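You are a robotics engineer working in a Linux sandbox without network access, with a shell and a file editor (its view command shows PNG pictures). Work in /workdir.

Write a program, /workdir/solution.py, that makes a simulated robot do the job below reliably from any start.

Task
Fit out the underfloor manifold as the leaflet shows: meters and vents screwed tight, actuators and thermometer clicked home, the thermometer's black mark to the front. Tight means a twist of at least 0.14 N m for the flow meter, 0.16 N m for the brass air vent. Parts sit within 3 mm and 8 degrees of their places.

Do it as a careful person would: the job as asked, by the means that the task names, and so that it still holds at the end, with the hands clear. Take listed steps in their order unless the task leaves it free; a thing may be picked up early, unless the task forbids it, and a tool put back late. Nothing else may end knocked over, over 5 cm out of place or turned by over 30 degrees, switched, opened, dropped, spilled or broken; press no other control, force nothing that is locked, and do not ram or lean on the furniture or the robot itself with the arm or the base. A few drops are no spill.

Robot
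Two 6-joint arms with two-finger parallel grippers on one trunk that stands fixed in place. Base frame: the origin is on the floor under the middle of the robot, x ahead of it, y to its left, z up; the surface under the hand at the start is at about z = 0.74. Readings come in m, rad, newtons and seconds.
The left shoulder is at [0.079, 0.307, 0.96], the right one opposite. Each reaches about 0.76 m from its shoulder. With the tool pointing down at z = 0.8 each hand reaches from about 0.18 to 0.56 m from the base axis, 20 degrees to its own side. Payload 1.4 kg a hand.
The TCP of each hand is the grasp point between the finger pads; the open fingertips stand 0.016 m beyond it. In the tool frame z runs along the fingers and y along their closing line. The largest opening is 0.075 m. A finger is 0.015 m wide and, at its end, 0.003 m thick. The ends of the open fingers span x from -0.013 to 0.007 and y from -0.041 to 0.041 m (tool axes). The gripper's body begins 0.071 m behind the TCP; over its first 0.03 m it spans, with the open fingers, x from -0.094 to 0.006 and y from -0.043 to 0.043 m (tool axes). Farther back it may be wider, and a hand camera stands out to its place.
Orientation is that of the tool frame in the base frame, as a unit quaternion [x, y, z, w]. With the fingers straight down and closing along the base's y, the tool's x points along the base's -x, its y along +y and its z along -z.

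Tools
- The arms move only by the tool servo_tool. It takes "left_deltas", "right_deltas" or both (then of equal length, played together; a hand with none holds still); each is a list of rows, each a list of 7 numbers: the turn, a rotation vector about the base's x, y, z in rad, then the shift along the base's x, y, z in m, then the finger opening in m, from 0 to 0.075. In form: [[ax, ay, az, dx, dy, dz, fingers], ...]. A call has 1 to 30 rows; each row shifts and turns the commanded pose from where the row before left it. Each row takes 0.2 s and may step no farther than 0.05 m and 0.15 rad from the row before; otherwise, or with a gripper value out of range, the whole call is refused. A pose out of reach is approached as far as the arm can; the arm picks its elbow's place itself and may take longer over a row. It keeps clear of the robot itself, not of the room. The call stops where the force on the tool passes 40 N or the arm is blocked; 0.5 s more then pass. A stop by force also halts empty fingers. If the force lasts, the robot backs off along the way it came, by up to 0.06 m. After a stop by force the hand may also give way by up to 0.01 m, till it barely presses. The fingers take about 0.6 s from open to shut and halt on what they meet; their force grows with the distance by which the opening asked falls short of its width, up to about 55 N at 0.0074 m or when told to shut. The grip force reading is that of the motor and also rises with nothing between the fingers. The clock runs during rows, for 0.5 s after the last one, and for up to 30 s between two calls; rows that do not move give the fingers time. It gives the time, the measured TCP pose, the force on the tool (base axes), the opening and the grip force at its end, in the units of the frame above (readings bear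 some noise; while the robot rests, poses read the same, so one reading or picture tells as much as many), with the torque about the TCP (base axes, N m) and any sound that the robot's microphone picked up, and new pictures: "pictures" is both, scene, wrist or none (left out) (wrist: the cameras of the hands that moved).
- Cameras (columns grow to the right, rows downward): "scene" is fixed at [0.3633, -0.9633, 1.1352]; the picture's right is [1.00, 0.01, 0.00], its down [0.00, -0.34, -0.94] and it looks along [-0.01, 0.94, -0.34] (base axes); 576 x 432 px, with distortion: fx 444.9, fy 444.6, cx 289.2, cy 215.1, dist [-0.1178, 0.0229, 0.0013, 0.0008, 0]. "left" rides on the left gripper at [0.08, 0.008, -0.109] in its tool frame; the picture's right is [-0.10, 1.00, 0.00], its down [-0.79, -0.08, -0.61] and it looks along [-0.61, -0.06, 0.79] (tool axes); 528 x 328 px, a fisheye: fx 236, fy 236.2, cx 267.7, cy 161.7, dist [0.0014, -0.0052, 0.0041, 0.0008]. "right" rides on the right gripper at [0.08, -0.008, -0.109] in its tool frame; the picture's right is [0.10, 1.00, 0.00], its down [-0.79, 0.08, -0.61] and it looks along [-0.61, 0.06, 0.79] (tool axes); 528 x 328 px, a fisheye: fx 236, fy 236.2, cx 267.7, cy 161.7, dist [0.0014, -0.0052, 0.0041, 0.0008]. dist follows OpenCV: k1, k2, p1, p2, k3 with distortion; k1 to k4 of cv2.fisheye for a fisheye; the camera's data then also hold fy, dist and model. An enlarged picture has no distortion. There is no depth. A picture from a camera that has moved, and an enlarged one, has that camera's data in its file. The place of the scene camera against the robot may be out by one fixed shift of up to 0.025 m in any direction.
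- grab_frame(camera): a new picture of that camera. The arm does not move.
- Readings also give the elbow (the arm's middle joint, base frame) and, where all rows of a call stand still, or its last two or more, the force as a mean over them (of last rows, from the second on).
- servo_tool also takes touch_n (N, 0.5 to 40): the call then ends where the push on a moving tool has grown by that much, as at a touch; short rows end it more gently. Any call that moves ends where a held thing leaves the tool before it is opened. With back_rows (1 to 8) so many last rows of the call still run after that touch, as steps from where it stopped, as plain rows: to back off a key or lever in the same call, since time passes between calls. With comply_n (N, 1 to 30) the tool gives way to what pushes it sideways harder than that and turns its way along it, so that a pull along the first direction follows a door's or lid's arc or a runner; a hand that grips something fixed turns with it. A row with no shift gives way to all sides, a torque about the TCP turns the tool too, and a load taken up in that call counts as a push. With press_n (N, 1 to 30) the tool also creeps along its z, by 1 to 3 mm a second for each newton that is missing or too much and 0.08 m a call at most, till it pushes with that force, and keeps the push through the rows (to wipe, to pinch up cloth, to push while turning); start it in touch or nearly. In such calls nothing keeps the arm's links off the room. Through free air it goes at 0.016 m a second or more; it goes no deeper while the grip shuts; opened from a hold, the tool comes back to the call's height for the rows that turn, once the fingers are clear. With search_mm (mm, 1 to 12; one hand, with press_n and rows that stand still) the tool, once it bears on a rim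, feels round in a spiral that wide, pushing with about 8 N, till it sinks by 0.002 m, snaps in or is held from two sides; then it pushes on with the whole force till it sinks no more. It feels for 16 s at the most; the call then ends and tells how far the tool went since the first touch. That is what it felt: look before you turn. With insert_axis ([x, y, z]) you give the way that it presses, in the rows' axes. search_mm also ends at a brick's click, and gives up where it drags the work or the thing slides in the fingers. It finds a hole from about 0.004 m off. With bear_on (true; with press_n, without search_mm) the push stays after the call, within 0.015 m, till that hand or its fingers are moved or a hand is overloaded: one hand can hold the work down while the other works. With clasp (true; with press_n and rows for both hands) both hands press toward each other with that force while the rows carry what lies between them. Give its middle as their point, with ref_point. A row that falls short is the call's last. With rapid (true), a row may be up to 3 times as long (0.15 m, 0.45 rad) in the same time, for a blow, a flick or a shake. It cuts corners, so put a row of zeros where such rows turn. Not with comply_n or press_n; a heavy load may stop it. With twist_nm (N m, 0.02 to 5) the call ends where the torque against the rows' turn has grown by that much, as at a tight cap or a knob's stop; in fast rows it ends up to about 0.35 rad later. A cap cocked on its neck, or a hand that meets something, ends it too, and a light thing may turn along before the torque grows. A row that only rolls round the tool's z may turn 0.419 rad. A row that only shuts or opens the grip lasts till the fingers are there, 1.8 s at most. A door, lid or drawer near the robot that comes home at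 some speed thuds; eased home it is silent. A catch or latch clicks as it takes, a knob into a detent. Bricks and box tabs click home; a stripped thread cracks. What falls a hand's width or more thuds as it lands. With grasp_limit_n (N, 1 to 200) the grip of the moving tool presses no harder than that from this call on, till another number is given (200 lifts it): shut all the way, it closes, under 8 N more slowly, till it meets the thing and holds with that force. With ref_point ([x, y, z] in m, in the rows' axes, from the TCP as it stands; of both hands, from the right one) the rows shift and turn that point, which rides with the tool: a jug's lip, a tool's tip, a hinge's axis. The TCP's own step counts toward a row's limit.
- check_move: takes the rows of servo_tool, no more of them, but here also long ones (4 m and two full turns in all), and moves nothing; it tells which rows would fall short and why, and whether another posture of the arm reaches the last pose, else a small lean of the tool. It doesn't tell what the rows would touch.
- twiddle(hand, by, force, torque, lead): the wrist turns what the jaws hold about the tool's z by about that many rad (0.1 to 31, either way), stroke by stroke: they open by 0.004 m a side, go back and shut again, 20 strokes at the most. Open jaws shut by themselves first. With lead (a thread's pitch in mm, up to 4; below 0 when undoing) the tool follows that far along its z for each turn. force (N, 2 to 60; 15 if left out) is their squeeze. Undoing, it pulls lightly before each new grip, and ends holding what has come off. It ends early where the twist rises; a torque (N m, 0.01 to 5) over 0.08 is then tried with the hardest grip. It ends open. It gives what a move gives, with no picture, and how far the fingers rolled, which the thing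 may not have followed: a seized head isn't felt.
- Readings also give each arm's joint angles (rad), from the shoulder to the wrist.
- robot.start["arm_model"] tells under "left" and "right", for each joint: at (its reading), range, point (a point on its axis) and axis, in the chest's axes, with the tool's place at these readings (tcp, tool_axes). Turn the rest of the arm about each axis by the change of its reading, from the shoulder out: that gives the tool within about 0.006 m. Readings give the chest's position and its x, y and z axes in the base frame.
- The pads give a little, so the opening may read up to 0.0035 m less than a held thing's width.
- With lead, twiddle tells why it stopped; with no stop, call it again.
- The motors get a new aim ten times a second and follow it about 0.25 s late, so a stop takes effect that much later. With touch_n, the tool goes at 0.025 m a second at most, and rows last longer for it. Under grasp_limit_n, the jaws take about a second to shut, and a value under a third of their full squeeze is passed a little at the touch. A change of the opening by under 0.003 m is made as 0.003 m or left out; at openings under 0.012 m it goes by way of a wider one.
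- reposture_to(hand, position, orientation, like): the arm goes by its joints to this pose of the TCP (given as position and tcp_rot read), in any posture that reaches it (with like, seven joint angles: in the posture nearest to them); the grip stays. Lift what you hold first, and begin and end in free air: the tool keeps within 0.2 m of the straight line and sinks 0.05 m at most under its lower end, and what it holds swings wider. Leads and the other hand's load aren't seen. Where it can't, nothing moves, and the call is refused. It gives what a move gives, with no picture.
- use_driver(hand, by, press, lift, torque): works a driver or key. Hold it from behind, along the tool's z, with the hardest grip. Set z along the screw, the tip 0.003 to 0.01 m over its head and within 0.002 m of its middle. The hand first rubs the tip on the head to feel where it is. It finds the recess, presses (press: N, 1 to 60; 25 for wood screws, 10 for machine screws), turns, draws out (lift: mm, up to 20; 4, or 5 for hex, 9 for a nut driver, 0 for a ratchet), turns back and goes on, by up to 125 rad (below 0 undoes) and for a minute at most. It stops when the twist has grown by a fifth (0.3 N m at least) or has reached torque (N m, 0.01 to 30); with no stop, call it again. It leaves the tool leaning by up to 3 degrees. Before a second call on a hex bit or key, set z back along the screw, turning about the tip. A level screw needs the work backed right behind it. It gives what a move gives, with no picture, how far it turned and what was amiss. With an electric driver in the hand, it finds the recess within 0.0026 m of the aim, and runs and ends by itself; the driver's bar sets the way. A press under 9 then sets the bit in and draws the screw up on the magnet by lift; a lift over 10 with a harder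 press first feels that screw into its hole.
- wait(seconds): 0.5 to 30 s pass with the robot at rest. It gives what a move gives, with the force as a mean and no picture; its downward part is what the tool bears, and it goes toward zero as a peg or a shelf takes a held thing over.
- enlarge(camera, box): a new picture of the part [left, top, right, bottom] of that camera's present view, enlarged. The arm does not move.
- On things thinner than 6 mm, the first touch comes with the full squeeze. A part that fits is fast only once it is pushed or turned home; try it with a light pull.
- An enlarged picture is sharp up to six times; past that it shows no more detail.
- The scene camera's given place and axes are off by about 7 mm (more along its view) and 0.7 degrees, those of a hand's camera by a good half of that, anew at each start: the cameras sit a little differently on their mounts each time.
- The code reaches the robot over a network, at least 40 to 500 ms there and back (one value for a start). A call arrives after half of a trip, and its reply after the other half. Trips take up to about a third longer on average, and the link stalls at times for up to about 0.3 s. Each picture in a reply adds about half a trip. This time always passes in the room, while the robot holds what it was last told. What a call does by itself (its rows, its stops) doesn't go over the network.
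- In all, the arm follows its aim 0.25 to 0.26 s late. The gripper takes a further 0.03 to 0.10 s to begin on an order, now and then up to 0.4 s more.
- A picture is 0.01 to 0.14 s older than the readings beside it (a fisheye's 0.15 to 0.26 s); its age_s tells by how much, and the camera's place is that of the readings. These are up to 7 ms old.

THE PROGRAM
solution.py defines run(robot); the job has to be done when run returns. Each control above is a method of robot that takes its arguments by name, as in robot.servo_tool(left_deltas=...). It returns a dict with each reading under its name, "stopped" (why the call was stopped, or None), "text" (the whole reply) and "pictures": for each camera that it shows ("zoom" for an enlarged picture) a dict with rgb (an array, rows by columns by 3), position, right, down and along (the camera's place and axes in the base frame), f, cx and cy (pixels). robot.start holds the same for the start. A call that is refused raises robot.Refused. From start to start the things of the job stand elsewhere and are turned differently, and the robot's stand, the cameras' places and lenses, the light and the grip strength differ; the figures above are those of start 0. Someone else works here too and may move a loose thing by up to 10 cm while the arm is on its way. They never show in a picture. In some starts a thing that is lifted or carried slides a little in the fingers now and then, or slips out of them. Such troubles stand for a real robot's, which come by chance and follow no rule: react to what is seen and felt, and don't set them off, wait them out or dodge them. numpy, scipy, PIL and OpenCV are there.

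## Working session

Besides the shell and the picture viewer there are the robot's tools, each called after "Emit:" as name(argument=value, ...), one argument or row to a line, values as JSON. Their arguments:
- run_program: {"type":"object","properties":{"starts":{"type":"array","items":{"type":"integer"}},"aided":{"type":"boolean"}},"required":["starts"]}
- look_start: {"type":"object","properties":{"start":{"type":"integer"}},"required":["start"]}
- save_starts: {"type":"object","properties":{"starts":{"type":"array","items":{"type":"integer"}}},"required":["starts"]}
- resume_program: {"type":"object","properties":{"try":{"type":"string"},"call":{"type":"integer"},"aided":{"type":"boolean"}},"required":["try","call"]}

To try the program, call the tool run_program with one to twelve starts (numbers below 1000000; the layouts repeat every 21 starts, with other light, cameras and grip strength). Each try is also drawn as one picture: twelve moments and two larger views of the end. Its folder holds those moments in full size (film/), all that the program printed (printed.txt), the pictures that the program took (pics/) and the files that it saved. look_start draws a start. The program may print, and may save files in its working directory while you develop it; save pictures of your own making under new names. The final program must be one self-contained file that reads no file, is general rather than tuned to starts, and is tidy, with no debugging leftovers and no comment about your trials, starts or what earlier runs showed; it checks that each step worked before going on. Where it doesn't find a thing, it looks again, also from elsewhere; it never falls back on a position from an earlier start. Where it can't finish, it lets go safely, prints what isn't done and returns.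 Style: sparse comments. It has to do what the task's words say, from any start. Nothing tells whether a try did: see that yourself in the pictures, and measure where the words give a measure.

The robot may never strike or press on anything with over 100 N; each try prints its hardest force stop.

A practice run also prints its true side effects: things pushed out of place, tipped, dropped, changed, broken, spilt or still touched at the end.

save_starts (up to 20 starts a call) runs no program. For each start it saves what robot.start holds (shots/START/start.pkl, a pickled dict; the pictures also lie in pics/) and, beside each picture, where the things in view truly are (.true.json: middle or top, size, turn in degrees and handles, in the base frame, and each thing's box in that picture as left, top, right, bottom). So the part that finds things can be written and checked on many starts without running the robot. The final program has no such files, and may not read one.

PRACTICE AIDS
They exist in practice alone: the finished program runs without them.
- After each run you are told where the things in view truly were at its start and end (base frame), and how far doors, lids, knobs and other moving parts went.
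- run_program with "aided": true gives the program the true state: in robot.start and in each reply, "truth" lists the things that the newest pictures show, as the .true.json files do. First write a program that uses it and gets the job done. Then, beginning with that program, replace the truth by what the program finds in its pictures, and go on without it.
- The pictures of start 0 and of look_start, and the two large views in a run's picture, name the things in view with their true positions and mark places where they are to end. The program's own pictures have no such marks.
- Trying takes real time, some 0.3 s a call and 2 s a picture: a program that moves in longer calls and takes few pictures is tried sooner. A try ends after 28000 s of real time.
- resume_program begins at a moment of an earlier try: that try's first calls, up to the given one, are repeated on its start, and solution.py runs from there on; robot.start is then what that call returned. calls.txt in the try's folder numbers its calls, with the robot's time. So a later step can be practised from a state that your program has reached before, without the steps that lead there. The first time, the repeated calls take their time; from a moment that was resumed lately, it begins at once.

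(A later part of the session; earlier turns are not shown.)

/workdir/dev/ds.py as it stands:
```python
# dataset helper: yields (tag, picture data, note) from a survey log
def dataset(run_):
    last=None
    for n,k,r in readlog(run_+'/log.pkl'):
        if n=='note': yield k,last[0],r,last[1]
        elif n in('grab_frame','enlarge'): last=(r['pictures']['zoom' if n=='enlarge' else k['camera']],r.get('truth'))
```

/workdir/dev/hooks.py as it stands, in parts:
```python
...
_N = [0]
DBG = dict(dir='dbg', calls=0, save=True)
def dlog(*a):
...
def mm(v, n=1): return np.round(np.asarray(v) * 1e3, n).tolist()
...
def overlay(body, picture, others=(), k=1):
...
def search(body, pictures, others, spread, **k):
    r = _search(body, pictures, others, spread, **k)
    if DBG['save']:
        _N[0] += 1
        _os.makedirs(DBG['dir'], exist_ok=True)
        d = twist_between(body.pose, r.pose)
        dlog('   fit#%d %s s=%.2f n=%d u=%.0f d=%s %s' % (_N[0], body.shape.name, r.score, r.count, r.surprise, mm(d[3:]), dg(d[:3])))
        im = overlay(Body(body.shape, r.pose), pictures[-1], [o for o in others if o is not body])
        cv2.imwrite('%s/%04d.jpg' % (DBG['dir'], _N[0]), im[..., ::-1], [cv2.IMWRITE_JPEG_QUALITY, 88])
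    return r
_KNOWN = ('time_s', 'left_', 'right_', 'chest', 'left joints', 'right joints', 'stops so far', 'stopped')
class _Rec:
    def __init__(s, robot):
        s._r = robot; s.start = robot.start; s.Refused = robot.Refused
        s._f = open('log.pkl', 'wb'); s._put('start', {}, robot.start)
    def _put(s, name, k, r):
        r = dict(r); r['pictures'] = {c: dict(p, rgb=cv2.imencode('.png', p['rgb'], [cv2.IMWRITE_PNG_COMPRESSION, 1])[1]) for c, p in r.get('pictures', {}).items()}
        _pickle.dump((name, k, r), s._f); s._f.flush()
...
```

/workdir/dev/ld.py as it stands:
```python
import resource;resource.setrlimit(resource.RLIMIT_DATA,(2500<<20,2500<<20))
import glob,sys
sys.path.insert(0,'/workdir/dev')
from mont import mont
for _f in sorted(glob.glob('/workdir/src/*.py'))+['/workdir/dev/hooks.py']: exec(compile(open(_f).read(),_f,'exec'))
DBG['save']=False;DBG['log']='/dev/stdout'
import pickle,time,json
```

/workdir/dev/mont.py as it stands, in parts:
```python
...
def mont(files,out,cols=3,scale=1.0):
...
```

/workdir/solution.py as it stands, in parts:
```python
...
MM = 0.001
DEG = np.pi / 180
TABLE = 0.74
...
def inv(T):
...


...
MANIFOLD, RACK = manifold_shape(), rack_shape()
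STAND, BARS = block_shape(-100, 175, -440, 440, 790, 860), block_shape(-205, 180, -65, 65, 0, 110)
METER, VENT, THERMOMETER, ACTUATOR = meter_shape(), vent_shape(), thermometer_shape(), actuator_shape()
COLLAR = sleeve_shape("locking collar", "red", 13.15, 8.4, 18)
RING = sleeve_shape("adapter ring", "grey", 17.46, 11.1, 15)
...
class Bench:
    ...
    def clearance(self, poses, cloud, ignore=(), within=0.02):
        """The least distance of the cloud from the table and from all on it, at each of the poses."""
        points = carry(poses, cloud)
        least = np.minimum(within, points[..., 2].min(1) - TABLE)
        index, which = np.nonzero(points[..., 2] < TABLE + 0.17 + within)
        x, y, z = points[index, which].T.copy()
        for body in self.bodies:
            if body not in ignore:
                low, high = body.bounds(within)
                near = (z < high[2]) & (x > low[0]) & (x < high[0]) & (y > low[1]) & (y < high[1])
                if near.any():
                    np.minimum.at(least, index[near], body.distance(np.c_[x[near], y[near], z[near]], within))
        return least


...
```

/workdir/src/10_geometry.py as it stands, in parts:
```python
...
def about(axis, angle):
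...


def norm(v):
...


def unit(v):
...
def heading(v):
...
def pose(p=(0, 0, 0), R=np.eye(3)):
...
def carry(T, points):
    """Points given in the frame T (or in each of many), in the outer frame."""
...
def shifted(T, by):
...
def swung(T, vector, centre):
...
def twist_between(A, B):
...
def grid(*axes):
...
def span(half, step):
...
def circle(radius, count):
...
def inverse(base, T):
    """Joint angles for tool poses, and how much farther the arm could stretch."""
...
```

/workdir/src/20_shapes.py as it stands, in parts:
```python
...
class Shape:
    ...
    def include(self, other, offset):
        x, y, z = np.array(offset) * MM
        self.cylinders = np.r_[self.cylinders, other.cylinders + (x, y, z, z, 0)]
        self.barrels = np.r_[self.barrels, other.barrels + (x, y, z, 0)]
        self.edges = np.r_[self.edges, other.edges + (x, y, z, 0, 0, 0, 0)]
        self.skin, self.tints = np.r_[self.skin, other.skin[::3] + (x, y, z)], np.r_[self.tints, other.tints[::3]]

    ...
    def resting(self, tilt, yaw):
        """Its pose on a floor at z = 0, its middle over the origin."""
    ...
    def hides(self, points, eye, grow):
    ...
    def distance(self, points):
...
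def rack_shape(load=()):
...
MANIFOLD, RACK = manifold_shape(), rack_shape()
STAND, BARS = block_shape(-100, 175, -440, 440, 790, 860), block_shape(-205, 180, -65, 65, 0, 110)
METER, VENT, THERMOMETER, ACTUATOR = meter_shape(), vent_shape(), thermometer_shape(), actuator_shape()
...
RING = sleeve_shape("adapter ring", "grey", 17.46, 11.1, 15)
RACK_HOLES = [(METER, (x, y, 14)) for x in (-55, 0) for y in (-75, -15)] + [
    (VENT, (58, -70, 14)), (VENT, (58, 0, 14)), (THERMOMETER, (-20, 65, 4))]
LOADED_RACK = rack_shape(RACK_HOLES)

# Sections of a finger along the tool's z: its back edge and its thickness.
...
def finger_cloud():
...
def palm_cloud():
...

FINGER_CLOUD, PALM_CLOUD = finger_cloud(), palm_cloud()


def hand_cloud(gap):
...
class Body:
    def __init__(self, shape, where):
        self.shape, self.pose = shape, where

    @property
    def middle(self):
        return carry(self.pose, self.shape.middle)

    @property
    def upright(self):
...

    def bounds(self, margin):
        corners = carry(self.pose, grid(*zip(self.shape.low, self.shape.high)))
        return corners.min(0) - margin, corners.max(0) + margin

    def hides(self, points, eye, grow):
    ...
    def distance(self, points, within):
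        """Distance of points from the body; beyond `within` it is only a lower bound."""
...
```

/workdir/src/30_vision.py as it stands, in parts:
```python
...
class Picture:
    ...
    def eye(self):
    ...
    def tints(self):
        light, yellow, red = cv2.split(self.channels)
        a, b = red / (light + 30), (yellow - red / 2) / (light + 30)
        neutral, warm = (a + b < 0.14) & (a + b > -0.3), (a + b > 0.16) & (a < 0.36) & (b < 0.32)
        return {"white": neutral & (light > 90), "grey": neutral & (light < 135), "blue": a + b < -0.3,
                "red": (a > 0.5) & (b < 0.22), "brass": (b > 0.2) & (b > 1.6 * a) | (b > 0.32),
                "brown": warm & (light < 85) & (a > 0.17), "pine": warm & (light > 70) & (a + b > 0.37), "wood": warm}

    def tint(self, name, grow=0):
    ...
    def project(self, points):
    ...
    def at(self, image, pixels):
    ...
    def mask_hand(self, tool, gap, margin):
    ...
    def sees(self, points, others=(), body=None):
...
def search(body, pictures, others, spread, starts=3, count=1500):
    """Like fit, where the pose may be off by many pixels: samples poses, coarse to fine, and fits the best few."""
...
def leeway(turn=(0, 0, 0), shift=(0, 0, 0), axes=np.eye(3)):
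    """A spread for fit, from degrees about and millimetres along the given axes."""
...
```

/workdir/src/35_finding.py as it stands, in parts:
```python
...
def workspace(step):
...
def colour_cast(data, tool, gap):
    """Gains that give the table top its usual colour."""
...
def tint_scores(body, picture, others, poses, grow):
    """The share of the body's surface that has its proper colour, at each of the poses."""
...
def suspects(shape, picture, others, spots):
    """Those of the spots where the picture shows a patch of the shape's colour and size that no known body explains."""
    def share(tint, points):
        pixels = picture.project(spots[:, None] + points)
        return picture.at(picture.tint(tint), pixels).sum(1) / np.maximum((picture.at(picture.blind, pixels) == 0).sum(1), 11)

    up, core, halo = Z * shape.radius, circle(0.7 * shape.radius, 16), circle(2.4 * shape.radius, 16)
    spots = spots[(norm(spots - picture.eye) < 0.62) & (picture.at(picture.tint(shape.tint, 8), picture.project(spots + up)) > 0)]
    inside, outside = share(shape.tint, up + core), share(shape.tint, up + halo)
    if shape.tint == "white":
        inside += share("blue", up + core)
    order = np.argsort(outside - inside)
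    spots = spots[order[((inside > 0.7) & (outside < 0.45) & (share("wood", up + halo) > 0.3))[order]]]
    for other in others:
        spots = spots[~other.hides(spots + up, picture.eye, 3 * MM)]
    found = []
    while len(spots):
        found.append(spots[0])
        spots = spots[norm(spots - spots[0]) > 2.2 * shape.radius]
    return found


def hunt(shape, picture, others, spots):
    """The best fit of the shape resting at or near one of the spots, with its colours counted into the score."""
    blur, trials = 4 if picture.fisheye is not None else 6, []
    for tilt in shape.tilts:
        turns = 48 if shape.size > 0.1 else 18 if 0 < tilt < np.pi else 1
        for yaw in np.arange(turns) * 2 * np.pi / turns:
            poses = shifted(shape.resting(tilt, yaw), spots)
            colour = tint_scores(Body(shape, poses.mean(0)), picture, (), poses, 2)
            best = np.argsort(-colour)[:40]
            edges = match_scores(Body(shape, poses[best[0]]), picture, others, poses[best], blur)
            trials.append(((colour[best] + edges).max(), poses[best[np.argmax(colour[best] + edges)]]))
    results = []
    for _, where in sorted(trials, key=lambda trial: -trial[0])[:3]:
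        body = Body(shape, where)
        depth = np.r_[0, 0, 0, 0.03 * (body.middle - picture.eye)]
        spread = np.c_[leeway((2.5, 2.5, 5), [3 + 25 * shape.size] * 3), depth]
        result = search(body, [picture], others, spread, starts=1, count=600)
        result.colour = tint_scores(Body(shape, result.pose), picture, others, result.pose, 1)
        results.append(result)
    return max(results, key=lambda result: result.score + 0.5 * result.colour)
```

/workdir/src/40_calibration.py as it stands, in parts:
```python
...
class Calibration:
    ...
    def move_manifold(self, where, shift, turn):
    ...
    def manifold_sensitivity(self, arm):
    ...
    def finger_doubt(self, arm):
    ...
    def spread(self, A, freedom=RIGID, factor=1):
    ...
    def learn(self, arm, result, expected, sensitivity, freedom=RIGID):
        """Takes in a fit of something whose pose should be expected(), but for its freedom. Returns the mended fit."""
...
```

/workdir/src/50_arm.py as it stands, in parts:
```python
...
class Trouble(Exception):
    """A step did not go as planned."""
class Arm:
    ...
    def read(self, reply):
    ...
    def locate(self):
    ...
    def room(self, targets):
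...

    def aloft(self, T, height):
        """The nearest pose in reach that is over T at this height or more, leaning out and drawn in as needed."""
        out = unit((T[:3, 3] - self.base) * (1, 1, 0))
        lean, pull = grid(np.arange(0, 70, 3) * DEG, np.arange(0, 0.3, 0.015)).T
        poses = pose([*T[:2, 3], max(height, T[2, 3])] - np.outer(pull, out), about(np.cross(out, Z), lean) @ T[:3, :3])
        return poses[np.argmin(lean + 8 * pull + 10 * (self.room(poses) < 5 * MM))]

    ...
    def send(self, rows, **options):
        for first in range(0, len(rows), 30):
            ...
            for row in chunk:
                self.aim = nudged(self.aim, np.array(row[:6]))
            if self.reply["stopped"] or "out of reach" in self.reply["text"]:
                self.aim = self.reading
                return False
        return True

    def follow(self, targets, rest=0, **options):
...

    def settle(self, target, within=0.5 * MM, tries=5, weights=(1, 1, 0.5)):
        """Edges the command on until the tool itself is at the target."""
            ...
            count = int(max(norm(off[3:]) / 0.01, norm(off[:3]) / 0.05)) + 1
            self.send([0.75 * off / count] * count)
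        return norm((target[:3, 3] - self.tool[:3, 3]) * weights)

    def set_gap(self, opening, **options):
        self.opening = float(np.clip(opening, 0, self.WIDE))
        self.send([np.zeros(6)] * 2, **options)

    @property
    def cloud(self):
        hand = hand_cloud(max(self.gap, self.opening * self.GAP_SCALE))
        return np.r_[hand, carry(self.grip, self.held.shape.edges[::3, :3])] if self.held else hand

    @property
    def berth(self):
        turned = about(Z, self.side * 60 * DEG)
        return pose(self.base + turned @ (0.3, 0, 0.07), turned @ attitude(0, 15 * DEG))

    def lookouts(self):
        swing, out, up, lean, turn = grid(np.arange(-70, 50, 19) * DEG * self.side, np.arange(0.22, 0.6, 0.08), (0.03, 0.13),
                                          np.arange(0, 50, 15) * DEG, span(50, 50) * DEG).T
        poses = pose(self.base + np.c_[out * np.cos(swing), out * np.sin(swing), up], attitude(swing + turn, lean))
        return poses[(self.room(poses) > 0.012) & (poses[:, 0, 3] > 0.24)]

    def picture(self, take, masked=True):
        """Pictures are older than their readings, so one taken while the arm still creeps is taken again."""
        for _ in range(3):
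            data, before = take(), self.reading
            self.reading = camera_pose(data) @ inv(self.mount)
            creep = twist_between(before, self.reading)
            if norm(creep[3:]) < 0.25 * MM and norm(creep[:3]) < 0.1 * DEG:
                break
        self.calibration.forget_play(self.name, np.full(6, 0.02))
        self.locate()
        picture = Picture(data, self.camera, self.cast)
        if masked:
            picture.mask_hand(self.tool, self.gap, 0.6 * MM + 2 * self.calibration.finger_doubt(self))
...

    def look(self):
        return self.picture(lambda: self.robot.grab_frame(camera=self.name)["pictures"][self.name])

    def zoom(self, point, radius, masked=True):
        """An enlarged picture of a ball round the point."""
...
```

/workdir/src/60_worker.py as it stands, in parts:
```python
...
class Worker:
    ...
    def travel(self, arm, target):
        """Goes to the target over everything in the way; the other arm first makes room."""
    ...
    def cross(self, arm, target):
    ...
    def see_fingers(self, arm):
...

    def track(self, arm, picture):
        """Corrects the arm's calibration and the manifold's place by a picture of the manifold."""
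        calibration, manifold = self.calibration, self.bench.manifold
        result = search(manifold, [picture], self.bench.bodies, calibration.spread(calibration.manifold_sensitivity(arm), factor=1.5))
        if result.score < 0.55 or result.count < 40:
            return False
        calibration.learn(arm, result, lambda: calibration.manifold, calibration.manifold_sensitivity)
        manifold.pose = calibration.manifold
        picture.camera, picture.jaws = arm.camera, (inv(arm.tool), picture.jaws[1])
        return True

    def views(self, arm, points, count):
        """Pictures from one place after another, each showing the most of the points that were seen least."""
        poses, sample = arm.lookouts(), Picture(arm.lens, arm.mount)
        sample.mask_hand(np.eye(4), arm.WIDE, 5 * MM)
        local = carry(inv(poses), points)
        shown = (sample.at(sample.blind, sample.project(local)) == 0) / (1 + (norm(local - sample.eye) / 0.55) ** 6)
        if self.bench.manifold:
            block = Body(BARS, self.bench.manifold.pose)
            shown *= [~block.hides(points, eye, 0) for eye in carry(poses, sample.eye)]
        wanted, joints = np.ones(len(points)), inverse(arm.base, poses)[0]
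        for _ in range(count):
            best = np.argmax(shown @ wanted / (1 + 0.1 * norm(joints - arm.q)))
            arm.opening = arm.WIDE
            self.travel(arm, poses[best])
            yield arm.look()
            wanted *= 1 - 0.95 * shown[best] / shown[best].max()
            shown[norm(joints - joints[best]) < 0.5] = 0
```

View /workdir/pics/m.png

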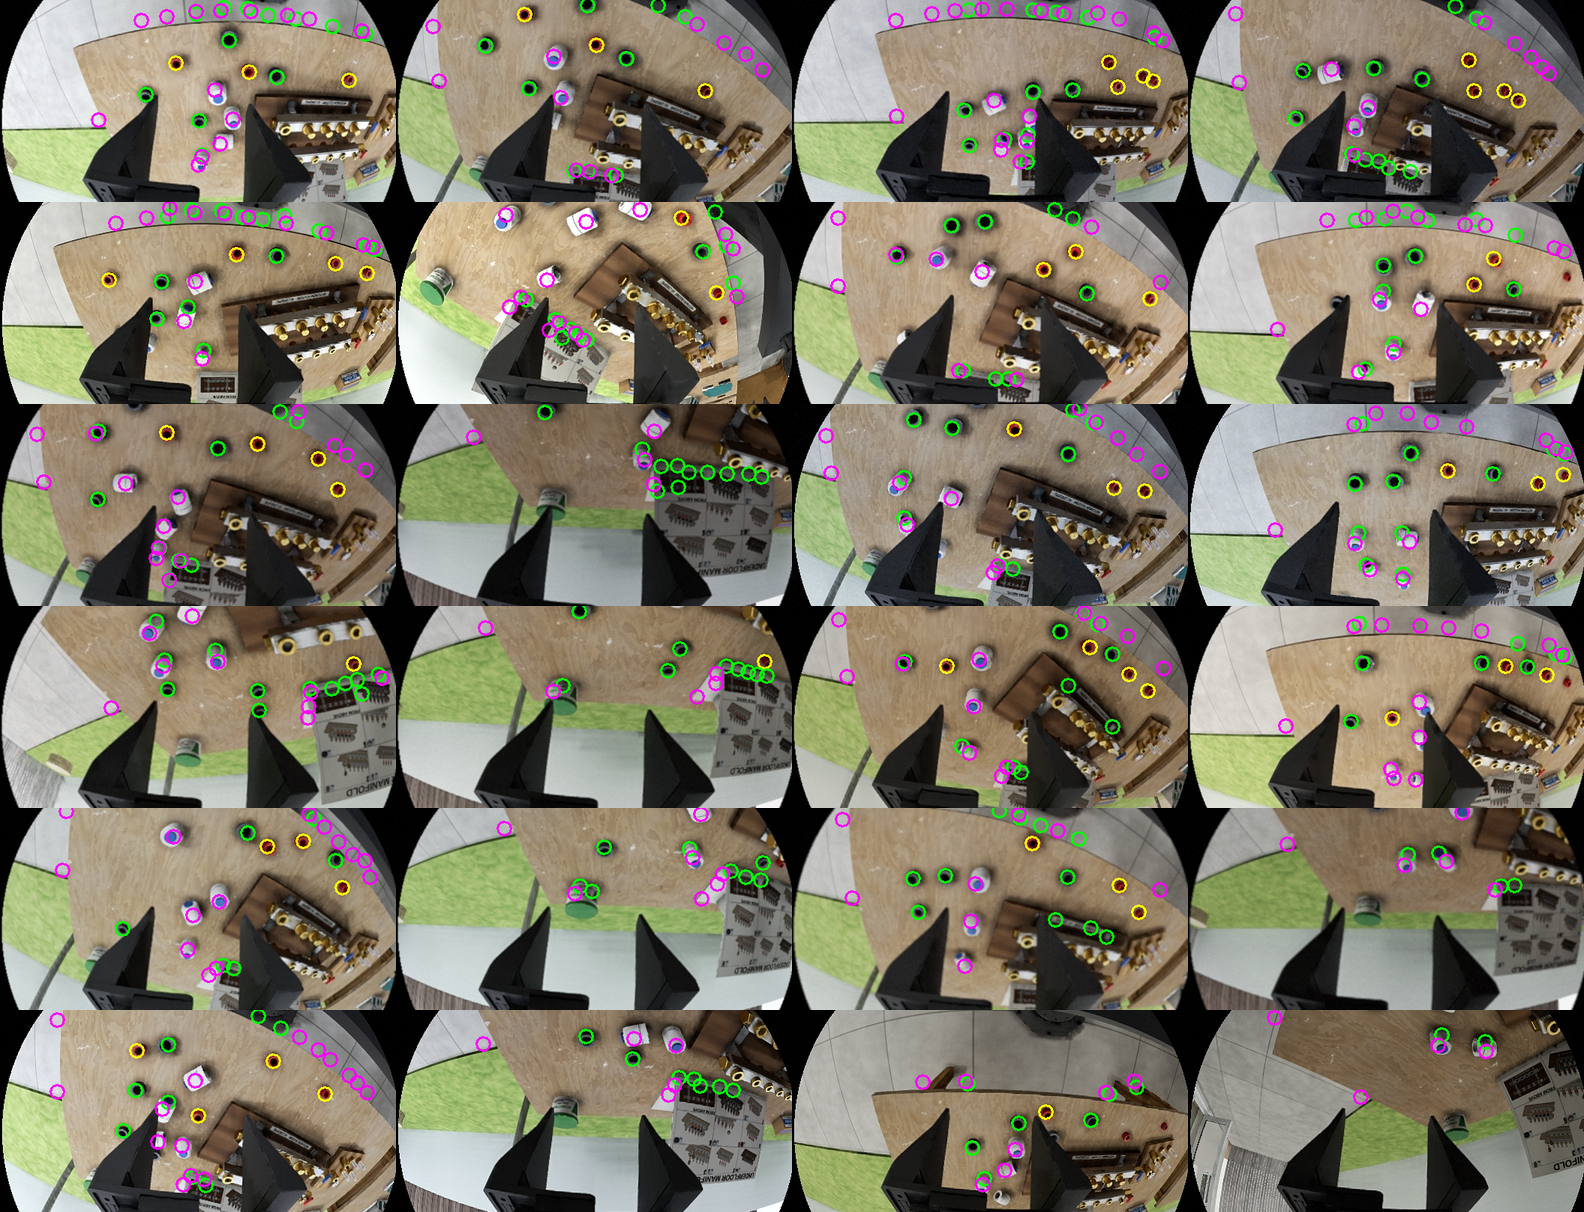

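```bash
cd /workdir && cat > src/45_bench.py <<'E'


# ---------------------------------------------------------------- what stands on the table

class Bench:
    CELL = 0.005
    CELLS = np.stack(np.meshgrid(np.arange(0.1, 0.9, CELL), span(0.72, CELL), TABLE, indexing="ij"), -1)[:, :, 0]

    def __init__(self):
        self.manifold, self.rack, self.parts = None, None, []
        self.stand = Body(STAND, np.eye(4))
        self.bare = np.zeros(self.CELLS.shape[:2], bool)
        self.depths = np.zeros(self.bare.shape)

    @property
    def bodies(self):
        return [body for body in (self.manifold, self.rack, self.stand, *self.parts) if body]

    def of(self, shape):
        return [part for part in self.parts if part.shape is shape]

    def chart(self, picture):
        """Notes where the picture shows table top. The rest is off the table or taken by unknown things."""
        def depth(mask):
            return cv2.distanceTransform(mask.astype(np.uint8), cv2.DIST_L2, 5) * self.CELL

        cells = self.CELLS
        wood = (picture.at(picture.tint("wood"), picture.project(cells)) > 0) & (norm(cells - picture.eye) < 0.65)
        self.bare |= depth(depth(wood) < 0.012) < 0.012
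        for body in filter(None, (self.manifold, self.rack)):
            self.bare |= (np.abs(carry(inv(body.pose), cells)[..., :2]) < body.shape.high[:2]).all(-1)
        top = depth(depth(~self.bare) < 0.045) > 0.045
        self.depths = depth(top) - depth(~top)

    def inland(self, points):
        """How far the points lie within the known table top."""
        index = np.clip(np.rint((points - self.CELLS[0, 0])[..., :2] / self.CELL), 0, np.array(self.bare.shape) - 1).astype(int)
        return self.depths[index[..., 0], index[..., 1]]

    def clearance(self, poses, cloud, ignore=(), within=0.02):
        """The least distance of the cloud from the table and from all on it, at each of the poses."""
        points = carry(poses, cloud)
        least = np.minimum(within, points[..., 2].min(1) - TABLE)
        index, which = np.nonzero(points[..., 2] < TABLE + 0.17 + within)
        x, y, z = points[index, which].T.copy()
        for body in self.bodies:
            if body not in ignore:
                low, high = body.bounds(within)
                near = (z < high[2]) & (x > low[0]) & (x < high[0]) & (y > low[1]) & (y < high[1])
                if near.any():
                    np.minimum.at(least, index[near], body.distance(np.c_[x[near], y[near], z[near]], within))
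        return least
E
sed -i 's/"wood": warm}/"wood": warm \& (light > 62)}/' src/30_vision.py
cat > /tmp/a.py <<'E'
exec(open('/workdir/dev/ld.py').read());exec(open('/workdir/dev/ds.py').read())
ims=[];maps=[];COL={COLLAR:(255,255,0),RING:(0,255,0),ACTUATOR:(255,0,255)}
for run_ in sorted(glob.glob('runs/009_*')):
  cast={};i=0;B=Bench();ortho=np.zeros(B.CELLS.shape);best=np.full(B.bare.shape,9.)
  for tag,d,nt,tr in dataset(run_):
    if tag=='wide':
        cast.setdefault(nt['hand'],colour_cast(d,nt['raw']@inv(inv(nt['tool'])@nt['camera']),nt['gap']))
        p=Picture(d,nt['camera'],cast[nt['hand']]);p.mask_hand(nt['tool'],nt['gap'],2*MM)
        if i==0:
            t=[t for t in tr if 'manif' in t['name']][0];B.manifold=Body(MANIFOLD,pose([*t['centre'][:2],TABLE],about(Z,t['yaw']*DEG)))
        i+=1;B.chart(p)
        px=p.project(B.CELLS);dd=norm(B.CELLS-p.eye)+9*p.at(p.blind,px);k=dd<best;ortho[k]=p.at(p.rgb,px)[k];best[k]=dd[k]
        if i>4: continue
        im=p.rgb.copy();t0=time.time()
        for sh in COL:
            for s in suspects(sh,p,[B.manifold],B.CELLS[B.depths>.008]): cv2.circle(im,tuple(p.project(s+Z*sh.radius).astype(int)),9,COL[sh],2)
        ims.append(im[:270])
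  ortho[np.abs(B.depths)<.006]=(255,0,255);maps.append(cv2.resize(ortho.astype(np.uint8),(528,270)))
mont(ims[1::4]+maps,'pics/m.png',4,.75)
E
timeout 570 python3 /tmp/a.py
```

```text
(no output)
```

View /workdir/pics/m.png

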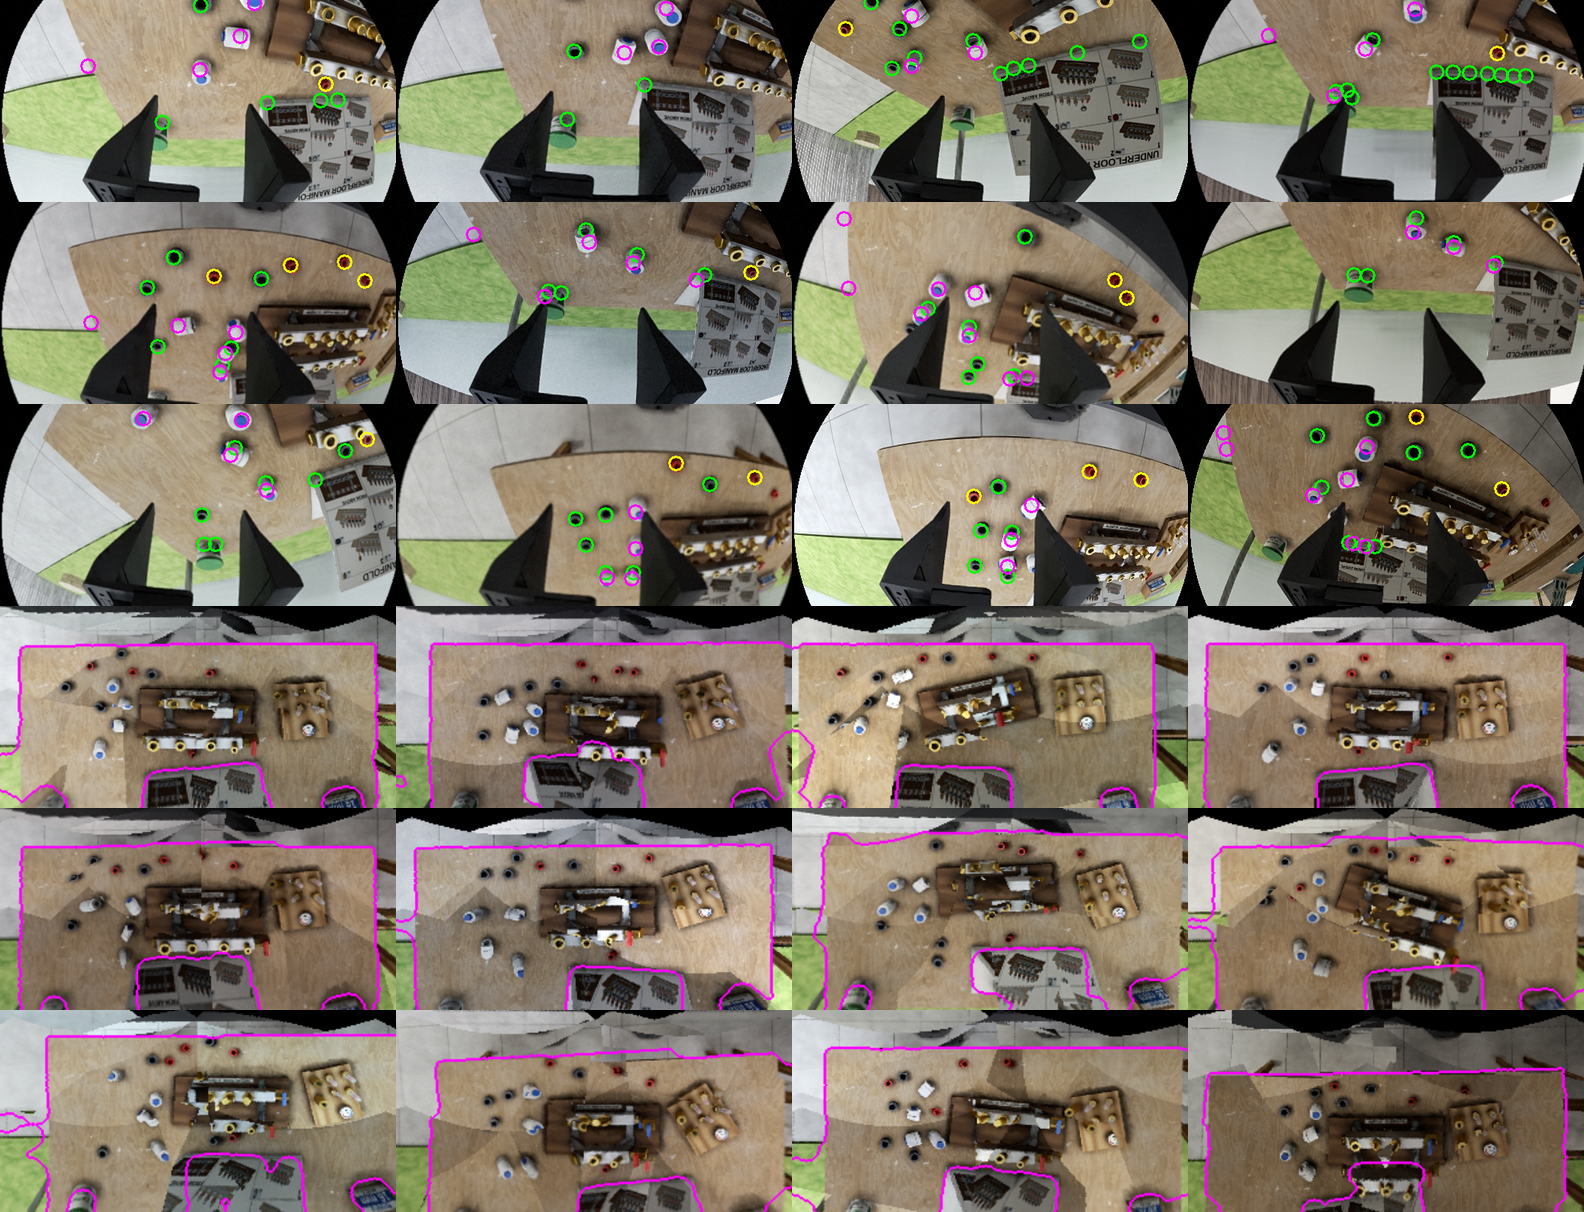

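```bash
cd /workdir && python3 - <<'E'
p='src/30_vision.py';s=open(p).read()
s=s.replace('"wood": warm & (light > 62)}','"wood": warm & (light > 62) & (a > 0.04)}')
open(p,'w').write(s)

p='src/35_finding.py';s=open(p).read()
s=s.replace("(outside < 0.45) & (share(\"wood\", up + halo) > 0.3)","(outside < 0.35) & (share(\"wood\", up + halo) + share(\"brown\", up + halo) > 0.3)")
s=s.replace('''def hunt(''','''def expanses(shape, picture):
    """The spots round which the picture shows most of a large shape's colour."""
    spots, around = workspace(0.015), np.r_[circle(0.3 * shape.size, 8), circle(0.6 * shape.size, 8)] + 0.02 * Z
    return spots[np.argsort(-picture.at(picture.tint(shape.tint, 2), picture.project(spots[:, None] + around)).mean(1))[:500]]


def hunt(''')
open(p,'w').write(s)

p='src/20_shapes.py';s=open(p).read()
s=s.replace('''        self.shape, self.pose = shape, where

''','''        self.shape, self.pose = shape, where
        self.holder, self.offset, self.mishaps = None, None, 0

    def attach(self, holder):
        self.holder, self.offset = holder, inv(holder.pose) @ self.pose

''')
s=s.replace('''LOADED_RACK = rack_shape(RACK_HOLES)
''','''NEEDED = {COLLAR: 4, ACTUATOR: 4, RING: 4, VENT: 2, METER: 4, THERMOMETER: 1}
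''')
s=s.replace('''RACK_HOLES = [(METER, (x, y, 14)) for x in (-55, 0) for y in (-75, -15)] + [
    (VENT, (58, -70, 14)), (VENT, (58, 0, 14)), (THERMOMETER, (-20, 65, 4))]''','''RACK_HOLES = list(zip([METER] * 4 + [VENT] * 2 + [THERMOMETER], MM * np.array(
    [(-55, -75, 14), (-55, -15, 14), (0, -75, 14), (0, -15, 14), (58, -70, 14), (58, 0, 14), (-20, 65, 4)])))''')
s=s.replace("        x, y, z = np.array(offset) * MM\n","        x, y, z = offset\n")
open(p,'w').write(s)

p='src/45_bench.py';s=open(p).read()
s=s.replace('''    def chart(self''','''    @property
    def loose(self):
        return [part for part in self.parts if not part.holder]

    def move(self, holder, where):
        holder.pose = where
        for part in self.parts:
            if part.holder is holder:
                part.pose = where @ part.offset

    def floor(self, points):
        """The points moved up or down onto the table, the manifold's plate or the rack."""
        points = points * (1, 1, 0) + TABLE * Z
        for body, height in ((self.manifold, 18 * MM), (self.rack, 20 * MM)):
            if body:
                points[body.covers(points), 2] += height
        return points

    def chart(self''')
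s=s.replace("self.bare |= (np.abs(carry(inv(body.pose), cells)[..., :2]) < body.shape.high[:2]).all(-1)","self.bare |= body.covers(cells)")
s=s.replace('''    def clearance(''','''    def trespass(self, poses, cloud):
        """How deep the cloud would be in the unknown things at the back, taken as slopes like the leaflet's."""
        points = carry(poses, cloud[::5])
        heights = TABLE + np.minimum(0.02 - 2 * self.inland(points), 0.3)
        return np.where(points[..., 0] > 0.52, heights - points[..., 2], 0).max(1).clip(0) / 2

    def elbow_room(self, points, ignore=()):
        """The level distance of points on the table from the nearest thing."""
        others = [body for body in self.bodies if body not in ignore]
        return np.min([body.distance(points + 0.012 * Z, 1) for body in others], 0)

    def clearance(''')
open(p,'w').write(s)
p='src/20_shapes.py';s=open(p).read()
s=s.replace('''    def bounds(self''','''    def covers(self, points, margin=0):
        return (np.abs(carry(inv(self.pose), points)[..., :2]) < self.shape.high[:2] + margin).all(-1)

    def bounds(self''')
open(p,'w').write(s)

p='src/50_arm.py';s=open(p).read()
s=s.replace('''            if self.reply["stopped"] or "out of reach" in self.reply["text"]:
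                self.aim = self.reading
                return False
        return True''','''            halted = self.reply["stopped"] or "out of reach" in self.reply["text"]
            if halted:
                self.aim = self.reading
            if self.held and self.gap < 5 * MM:
                raise Trouble(f"the {self.held.shape.name} slipped out of the fingers")
            if halted:
                return False
        return True''')
s=s.replace("np.zeros(6)] * 2, **options)\n",'''np.zeros(6)] * 2, **options)

    def grasp(self, width, force):
        opening = self.opening
        self.set_gap(0, grasp_limit_n=force)
        if abs(self.gap - width) > 3.5 * MM:
            self.set_gap(opening)
            raise Trouble("the fingers did not close on the part as expected")

    def hold(self, part):
        grip = inv(self.tool) @ part.pose
        grip = swung(grip, np.cross(grip[:3, 2], unit(grip[:3, 2] * (1, 0, 1))), PINCH)
        self.held, self.grip, part.holder = part, shifted(grip, -Y * grip[1, 3]), self
        self.locate()

    def release(self, play=8 * MM):
        if self.held:
            self.held.holder, self.held = None, None
        self.set_gap((self.gap + play) / self.GAP_SCALE)

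    def relax(self):
        """Takes the command back to where the tool is, so that it no longer presses."""
        self.send([twist_between(self.aim, self.reading) / 3] * 3)

    def rise(self, height):
        """Lifts the tool to this height, leaning no more than its reach requires."""
        start = self.goal
        if start[2, 3] < height:
            self.follow([self.aloft(start, z, 2 * MM) for z in np.linspace(start[2, 3], height, int((height - start[2, 3]) / 0.012) + 2)[1:]])
''')
s=s.replace("def aloft(self, T, height):","def aloft(self, T, height, spare=4 * MM):").replace("(self.room(poses) < 5 * MM)","(self.room(poses) < spare)")
s=s.replace("grid(np.arange(0, 70, 3) * DEG, np.arange(0, 0.3, 0.015)).T","grid(np.linspace(0, 1.1, 20) ** 2, np.linspace(0, 0.55, 16) ** 2).T")
s=s.replace("self.send([0.75 * off / count] * count)","self.send([0.7 * off / count] * count + [np.zeros(6)])")
s=s.replace("def settle(self, target, within=0.5 * MM, tries=5,","def settle(self, target, within=0.7 * MM, tries=4,")
open(p,'w').write(s)
p='src/20_shapes.py';s=open(p).read()
s=s.replace("FINGER_CLOUD, PALM_CLOUD = finger_cloud(), palm_cloud()\n","FINGER_CLOUD, PALM_CLOUD = finger_cloud(), palm_cloud()\nPINCH = np.array([-1, 0, 9]) * MM\n")
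open(p,'w').write(s)

p='src/60_worker.py';s=open(p).read()
a=s.index("    def track(self")
s=s[:a]+'''    def track(self, arm, picture):
        """Corrects the arm's calibration and the manifold's place by a picture of the manifold."""
        calibration, manifold = self.calibration, self.bench.manifold
        result = search(manifold, [picture], self.bench.bodies, calibration.spread(calibration.manifold_sensitivity(arm), factor=1.5))
        if result.score < 0.5 or result.count < 80:
            return False
        calibration.learn(arm, result, lambda: calibration.manifold, calibration.manifold_sensitivity)
        self.bench.move(manifold, calibration.manifold)
        arm.restate(picture)
        return True

    def observe(self, arm, body, picture, shift=6, least=0.42):
        """Corrects the place of a body that rests on something, and with it the arm's calibration."""
        calibration, others = self.calibration, [b for b in self.bench.bodies if b is not body and b.holder is not body]
        round_ = body.upright and body.shape in NEEDED and body.shape is not THERMOMETER
        freedom = leeway([0.3 if body.upright else 1.5] * 2 + [0 if round_ else 5], (shift, shift, 0.8))

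        def sensitivity(arm):
            return calibration.sensitivity(arm, body.pose[:3, 3])

        result = search(body, [picture], others, calibration.spread(sensitivity(arm), freedom, 1.5))
        colour = tint_scores(Body(body.shape, result.pose), picture, others, result.pose, 1)
        if result.score < least or result.count < 25 or colour < 0.5:
            return False
        self.bench.move(body, calibration.learn(arm, result, lambda: body.pose, sensitivity, freedom))
        arm.restate(picture)
        return True

    def views(self, arm, points, count):
        """Pictures from one place after another, each showing the most of the points that were seen least."""
        poses, sample = arm.lookouts(), Picture(arm.lens, arm.mount)
        poses = poses[self.bench.trespass(poses, arm.cloud) == 0]
        sample.mask_hand(np.eye(4), arm.WIDE, 5 * MM)
        local = carry(inv(poses), points)
        pixels = sample.project(local)
        shown = (sample.at(sample.blind, pixels) == 0) * np.interp(pixels[..., 1], (10, 30, 130, 200), (0, 1, 1, 0.2))
        shown /= 1 + (norm(local - sample.eye) / 0.45) ** 5
        if self.bench.manifold:
            block = Body(BARS, self.bench.manifold.pose)
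            shown *= [~block.hides(points, eye, 0) | block.covers(points) for eye in carry(poses, sample.eye)]
        wanted, joints = np.ones(len(points)), inverse(arm.base, poses)[0]
        for _ in range(count):
            best = np.argmax(shown @ wanted / (1 + 0.1 * norm(joints - arm.q)))
            if not arm.held:
                arm.opening = arm.WIDE
            self.travel(arm, poses[best])
            if not arm.held and self.calibration.finger_doubt(arm) > MM:
                self.see_fingers(arm)
            yield arm.look()
            wanted *= 1 - 0.9 * shown[best] / (shown[best].max() + 1e-9)
            shown[norm(joints - joints[best]) < 0.6] = 0

    def nearest_arm(self, point):
        return min(self.arms, key=lambda arm: norm(arm.base - point))

    def find_manifold(self, arm):
        centre = self.bench.manifold.middle if self.bench.manifold else np.array([0.5, 0.03, 0.8])
        sightings = 0
        for picture in self.views(arm, centre + grid(span(0.12, 0.03), span(0.21, 0.03), [0]), 8):
            if not (self.bench.manifold and self.track(arm, picture)):
                result = hunt(MANIFOLD, picture, [], expanses(MANIFOLD, picture))
                if result.score < 0.45 or result.colour < 0.7:
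                    continue
                self.calibration.move_manifold(result.pose, 0.02, 0.05)
                self.bench.manifold = self.bench.manifold or Body(MANIFOLD, result.pose)
                self.bench.move(self.bench.manifold, self.calibration.manifold)
                sightings = 0
                if not self.track(arm, picture):
                    continue
            sightings += 1
            if sightings == 2:
                return self.take_stock(arm, picture)
        raise Trouble("the manifold is not to be seen")

    def see_rack(self, arm, picture):
        bench = self.bench
        load = [(p.shape, p.offset[:3, 3]) for p in bench.parts if p.holder is bench.rack] if bench.rack else RACK_HOLES
        rack = bench.rack or Body(RACK, None)
        rack.shape, before = rack_shape(load), rack.pose
        seen = bench.rack and self.observe(arm, rack, picture)
        if not seen:
            result = hunt(rack.shape, picture, [bench.manifold], expanses(RACK, picture))
            rack.pose = pose((*result.pose[:2, 3], TABLE), about(Z, heading(result.pose[:3, 0])))
            seen = result.score > 0.42 and result.colour > 0.65 and self.observe(arm, rack, picture)
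        rack.shape, rack.pose = RACK, rack.pose if seen else before
        if seen and not bench.rack:
            bench.rack = rack
            for shape, offset in load:
                bench.parts.append(Body(shape, rack.pose @ pose(offset)))
                bench.parts[-1].attach(rack)
        return seen

    def take_stock(self, arm, picture, within=1.0):
        """Forgets parts that are no longer where they were, and looks closely at anything that may be a part."""
        bench, present = self.bench, []
        bench.chart(picture)
        for part in bench.loose:
            others = [body for body in bench.bodies if body is not part]
            if norm(part.middle - picture.eye) < 0.5 and picture.sees(part.middle + circle(0.02, 8), others).all():
                around = shifted(part.pose, grid(span(0.024, 0.004), span(0.024, 0.004), [0]))
                if tint_scores(part, picture, others, around, 1).max() < 0.5:
                    bench.parts.remove(part)
                elif norm(part.middle - arm.tool[:3, 3]) > 0.16 or self.observe(arm, part, picture):
                    present.append(part)
        spots = bench.floor(bench.CELLS[(bench.depths > -0.02) & (norm(bench.CELLS - arm.tool[:3, 3]) < within)])
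        for shape, needed in NEEDED.items():
            inland = spots if shape is COLLAR else spots[bench.inland(spots) > 0.015]
            for spot in suspects(shape, picture, bench.bodies, inland)[:6]:
                wanted = len(bench.of(shape)) < needed or any(p.shape is shape and p not in present
                                                              and norm(p.middle - spot) < 0.13 for p in bench.loose)
                if wanted and picture.sees(spot[None] + Z * shape.radius, bench.bodies)[0]:
                    self.identify(arm, shape, spot, present)

    def identify(self, arm, shape, spot, present):
        bench, picture = self.bench, arm.zoom(spot + Z * shape.radius, 0.06)
        rivals = sorted((p for p in bench.loose if p.shape is shape and p not in present), key=lambda p: norm(p.middle - spot))
        others = [body for body in bench.bodies if body not in rivals]
        result = hunt(shape, picture, others, spot + grid(span(0.03, 0.003), span(0.03, 0.003), [0]))
        part = Body(shape, result.pose)
        if result.score < 0.42 or result.colour < 0.7 or min(b.distance(part.middle[None], 1)[0] for b in others) < 4 * MM:
            return
        if rivals and (len(bench.of(shape)) >= NEEDED[shape] or norm(rivals[0].middle - part.middle) < 0.04):
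            bench.parts.remove(rivals[0])
        part.pose = bench.lay(part, picture.eye)
        bench.parts.append(part)
        present.append(part)

    def missing(self, shapes=NEEDED):
        return [shape for shape in shapes if len(self.bench.of(shape)) < NEEDED[shape]]

    def scan(self, arm, points, count, shapes=NEEDED):
        for picture in self.views(arm, points, count):
            self.track(arm, picture)
            if not self.bench.rack:
                self.see_rack(arm, picture)
            self.take_stock(arm, picture)
            if not self.missing(shapes):
                return

    def survey(self, count, shapes=NEEDED):
        for arm in self.arms:
            if self.missing(shapes):
                self.scan(arm, grid(np.arange(0.22, 0.78, 0.04), np.arange(-0.1, 0.6, 0.04) * arm.side, [TABLE + 0.01]), count, shapes)
'''
open(p,'w').write(s)
p='src/45_bench.py';s=open(p).read()
s=s.replace('''    def chart(self''','''    def lay(self, part, eye):
        """The pose of a part seen from eye, put to rest along the line of sight."""
        axis, shape = part.pose[:3, 2], part.shape
        tilt = np.arccos(np.clip(axis[2], -1, 1))
        rest = shape.resting(0 if tilt < 15 * DEG else tilt, heading(axis))
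        turned = swung(part.pose, np.cross(axis, rest[:3, 2]), part.middle)
        height = self.floor(part.middle[None])[0, 2] + carry(rest, shape.middle)[2]
        sight = part.middle - eye
        return shifted(turned, sight * (height - part.middle[2]) / sight[2])

    def chart(self''')
open(p,'w').write(s)
p='src/50_arm.py';s=open(p).read()
s=s.replace('''    def look(self):''','''    def restate(self, picture):
        picture.camera, picture.jaws = self.camera, (inv(self.tool), picture.jaws[1])

    def look(self):''')
open(p,'w').write(s)
E
cat > dev/e3.py <<'E'
def report(W,robot):
    tr={}
    for t in robot.seen.values(): tr[t['name'],round(t['centre'][0],3),round(t['centre'][1],3)]=t
    out=[]
    for b in W.bench.parts:
        c=[t for t in tr.values() if b.shape.name in t['name']];e=min([norm((b.middle-t['centre'])[:2]) for t in c]+[.999])
        out.append('%s%s:%.0f'%(b.shape.name.split()[-1][:3],'' if b.upright else 'L',e*1e3) if e<.04 else '%s%s@%s'%(b.shape.name.split()[-1][:3],'' if b.upright else 'L',mm(b.middle[:2],0)))
    dlog('FOUND',' '.join(out),'MISSING',[s.name for s in W.missing()])
def run(robot):
    W=Worker(robot)
    for arm in W.arms:
        W.find_manifold(arm)
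        W.scan(arm, grid(np.arange(0.22, 0.78, 0.04), np.arange(-0.1, 0.6, 0.04) * arm.side, [TABLE + 0.01]), 4)
    report(W,robot)
E
python3 - <<'E'
p='/workdir/dev/hooks.py';s=open(p).read()
s=s.replace("s._r = robot;","s.seen = {}; s._r = robot;")
s=s.replace("        r = dict(r); r['pictures']","        for t in r.get('truth') or []: s.seen[t['name'], tuple(t['centre'])] = t\n        r = dict(r); r['pictures']")
s=s.replace("    if DBG['save']:\n        _N[0] += 1","    if DBG['save'] and 'count' not in k:\n        _N[0] += 1")
s=s.replace("_KNOWN =",'''_hunt = hunt
def hunt(shape, picture, others, spots):
    r = _hunt(shape, picture, others, spots)
    if DBG['save']:
        _N[0] += 1; _os.makedirs(DBG['dir'], exist_ok=True)
        dlog('   hunt#%d %s s=%.2f c=%.2f n=%d at %s tilt %.0f' % (_N[0], shape.name, r.score, r.colour, r.count, mm(r.pose[:3, 3], 0), np.degrees(np.arccos(r.pose[2, 2].clip(-1, 1)))))
        cv2.imwrite('%s/%04d.jpg' % (DBG['dir'], _N[0]), overlay(Body(shape, r.pose), picture, others)[..., ::-1], [cv2.IMWRITE_JPEG_QUALITY, 88])
    return r
_KNOWN =''')
open(p,'w').write(s)
E
dev/mk.sh dev/e3.py
```

```text
1454 solution.py
```

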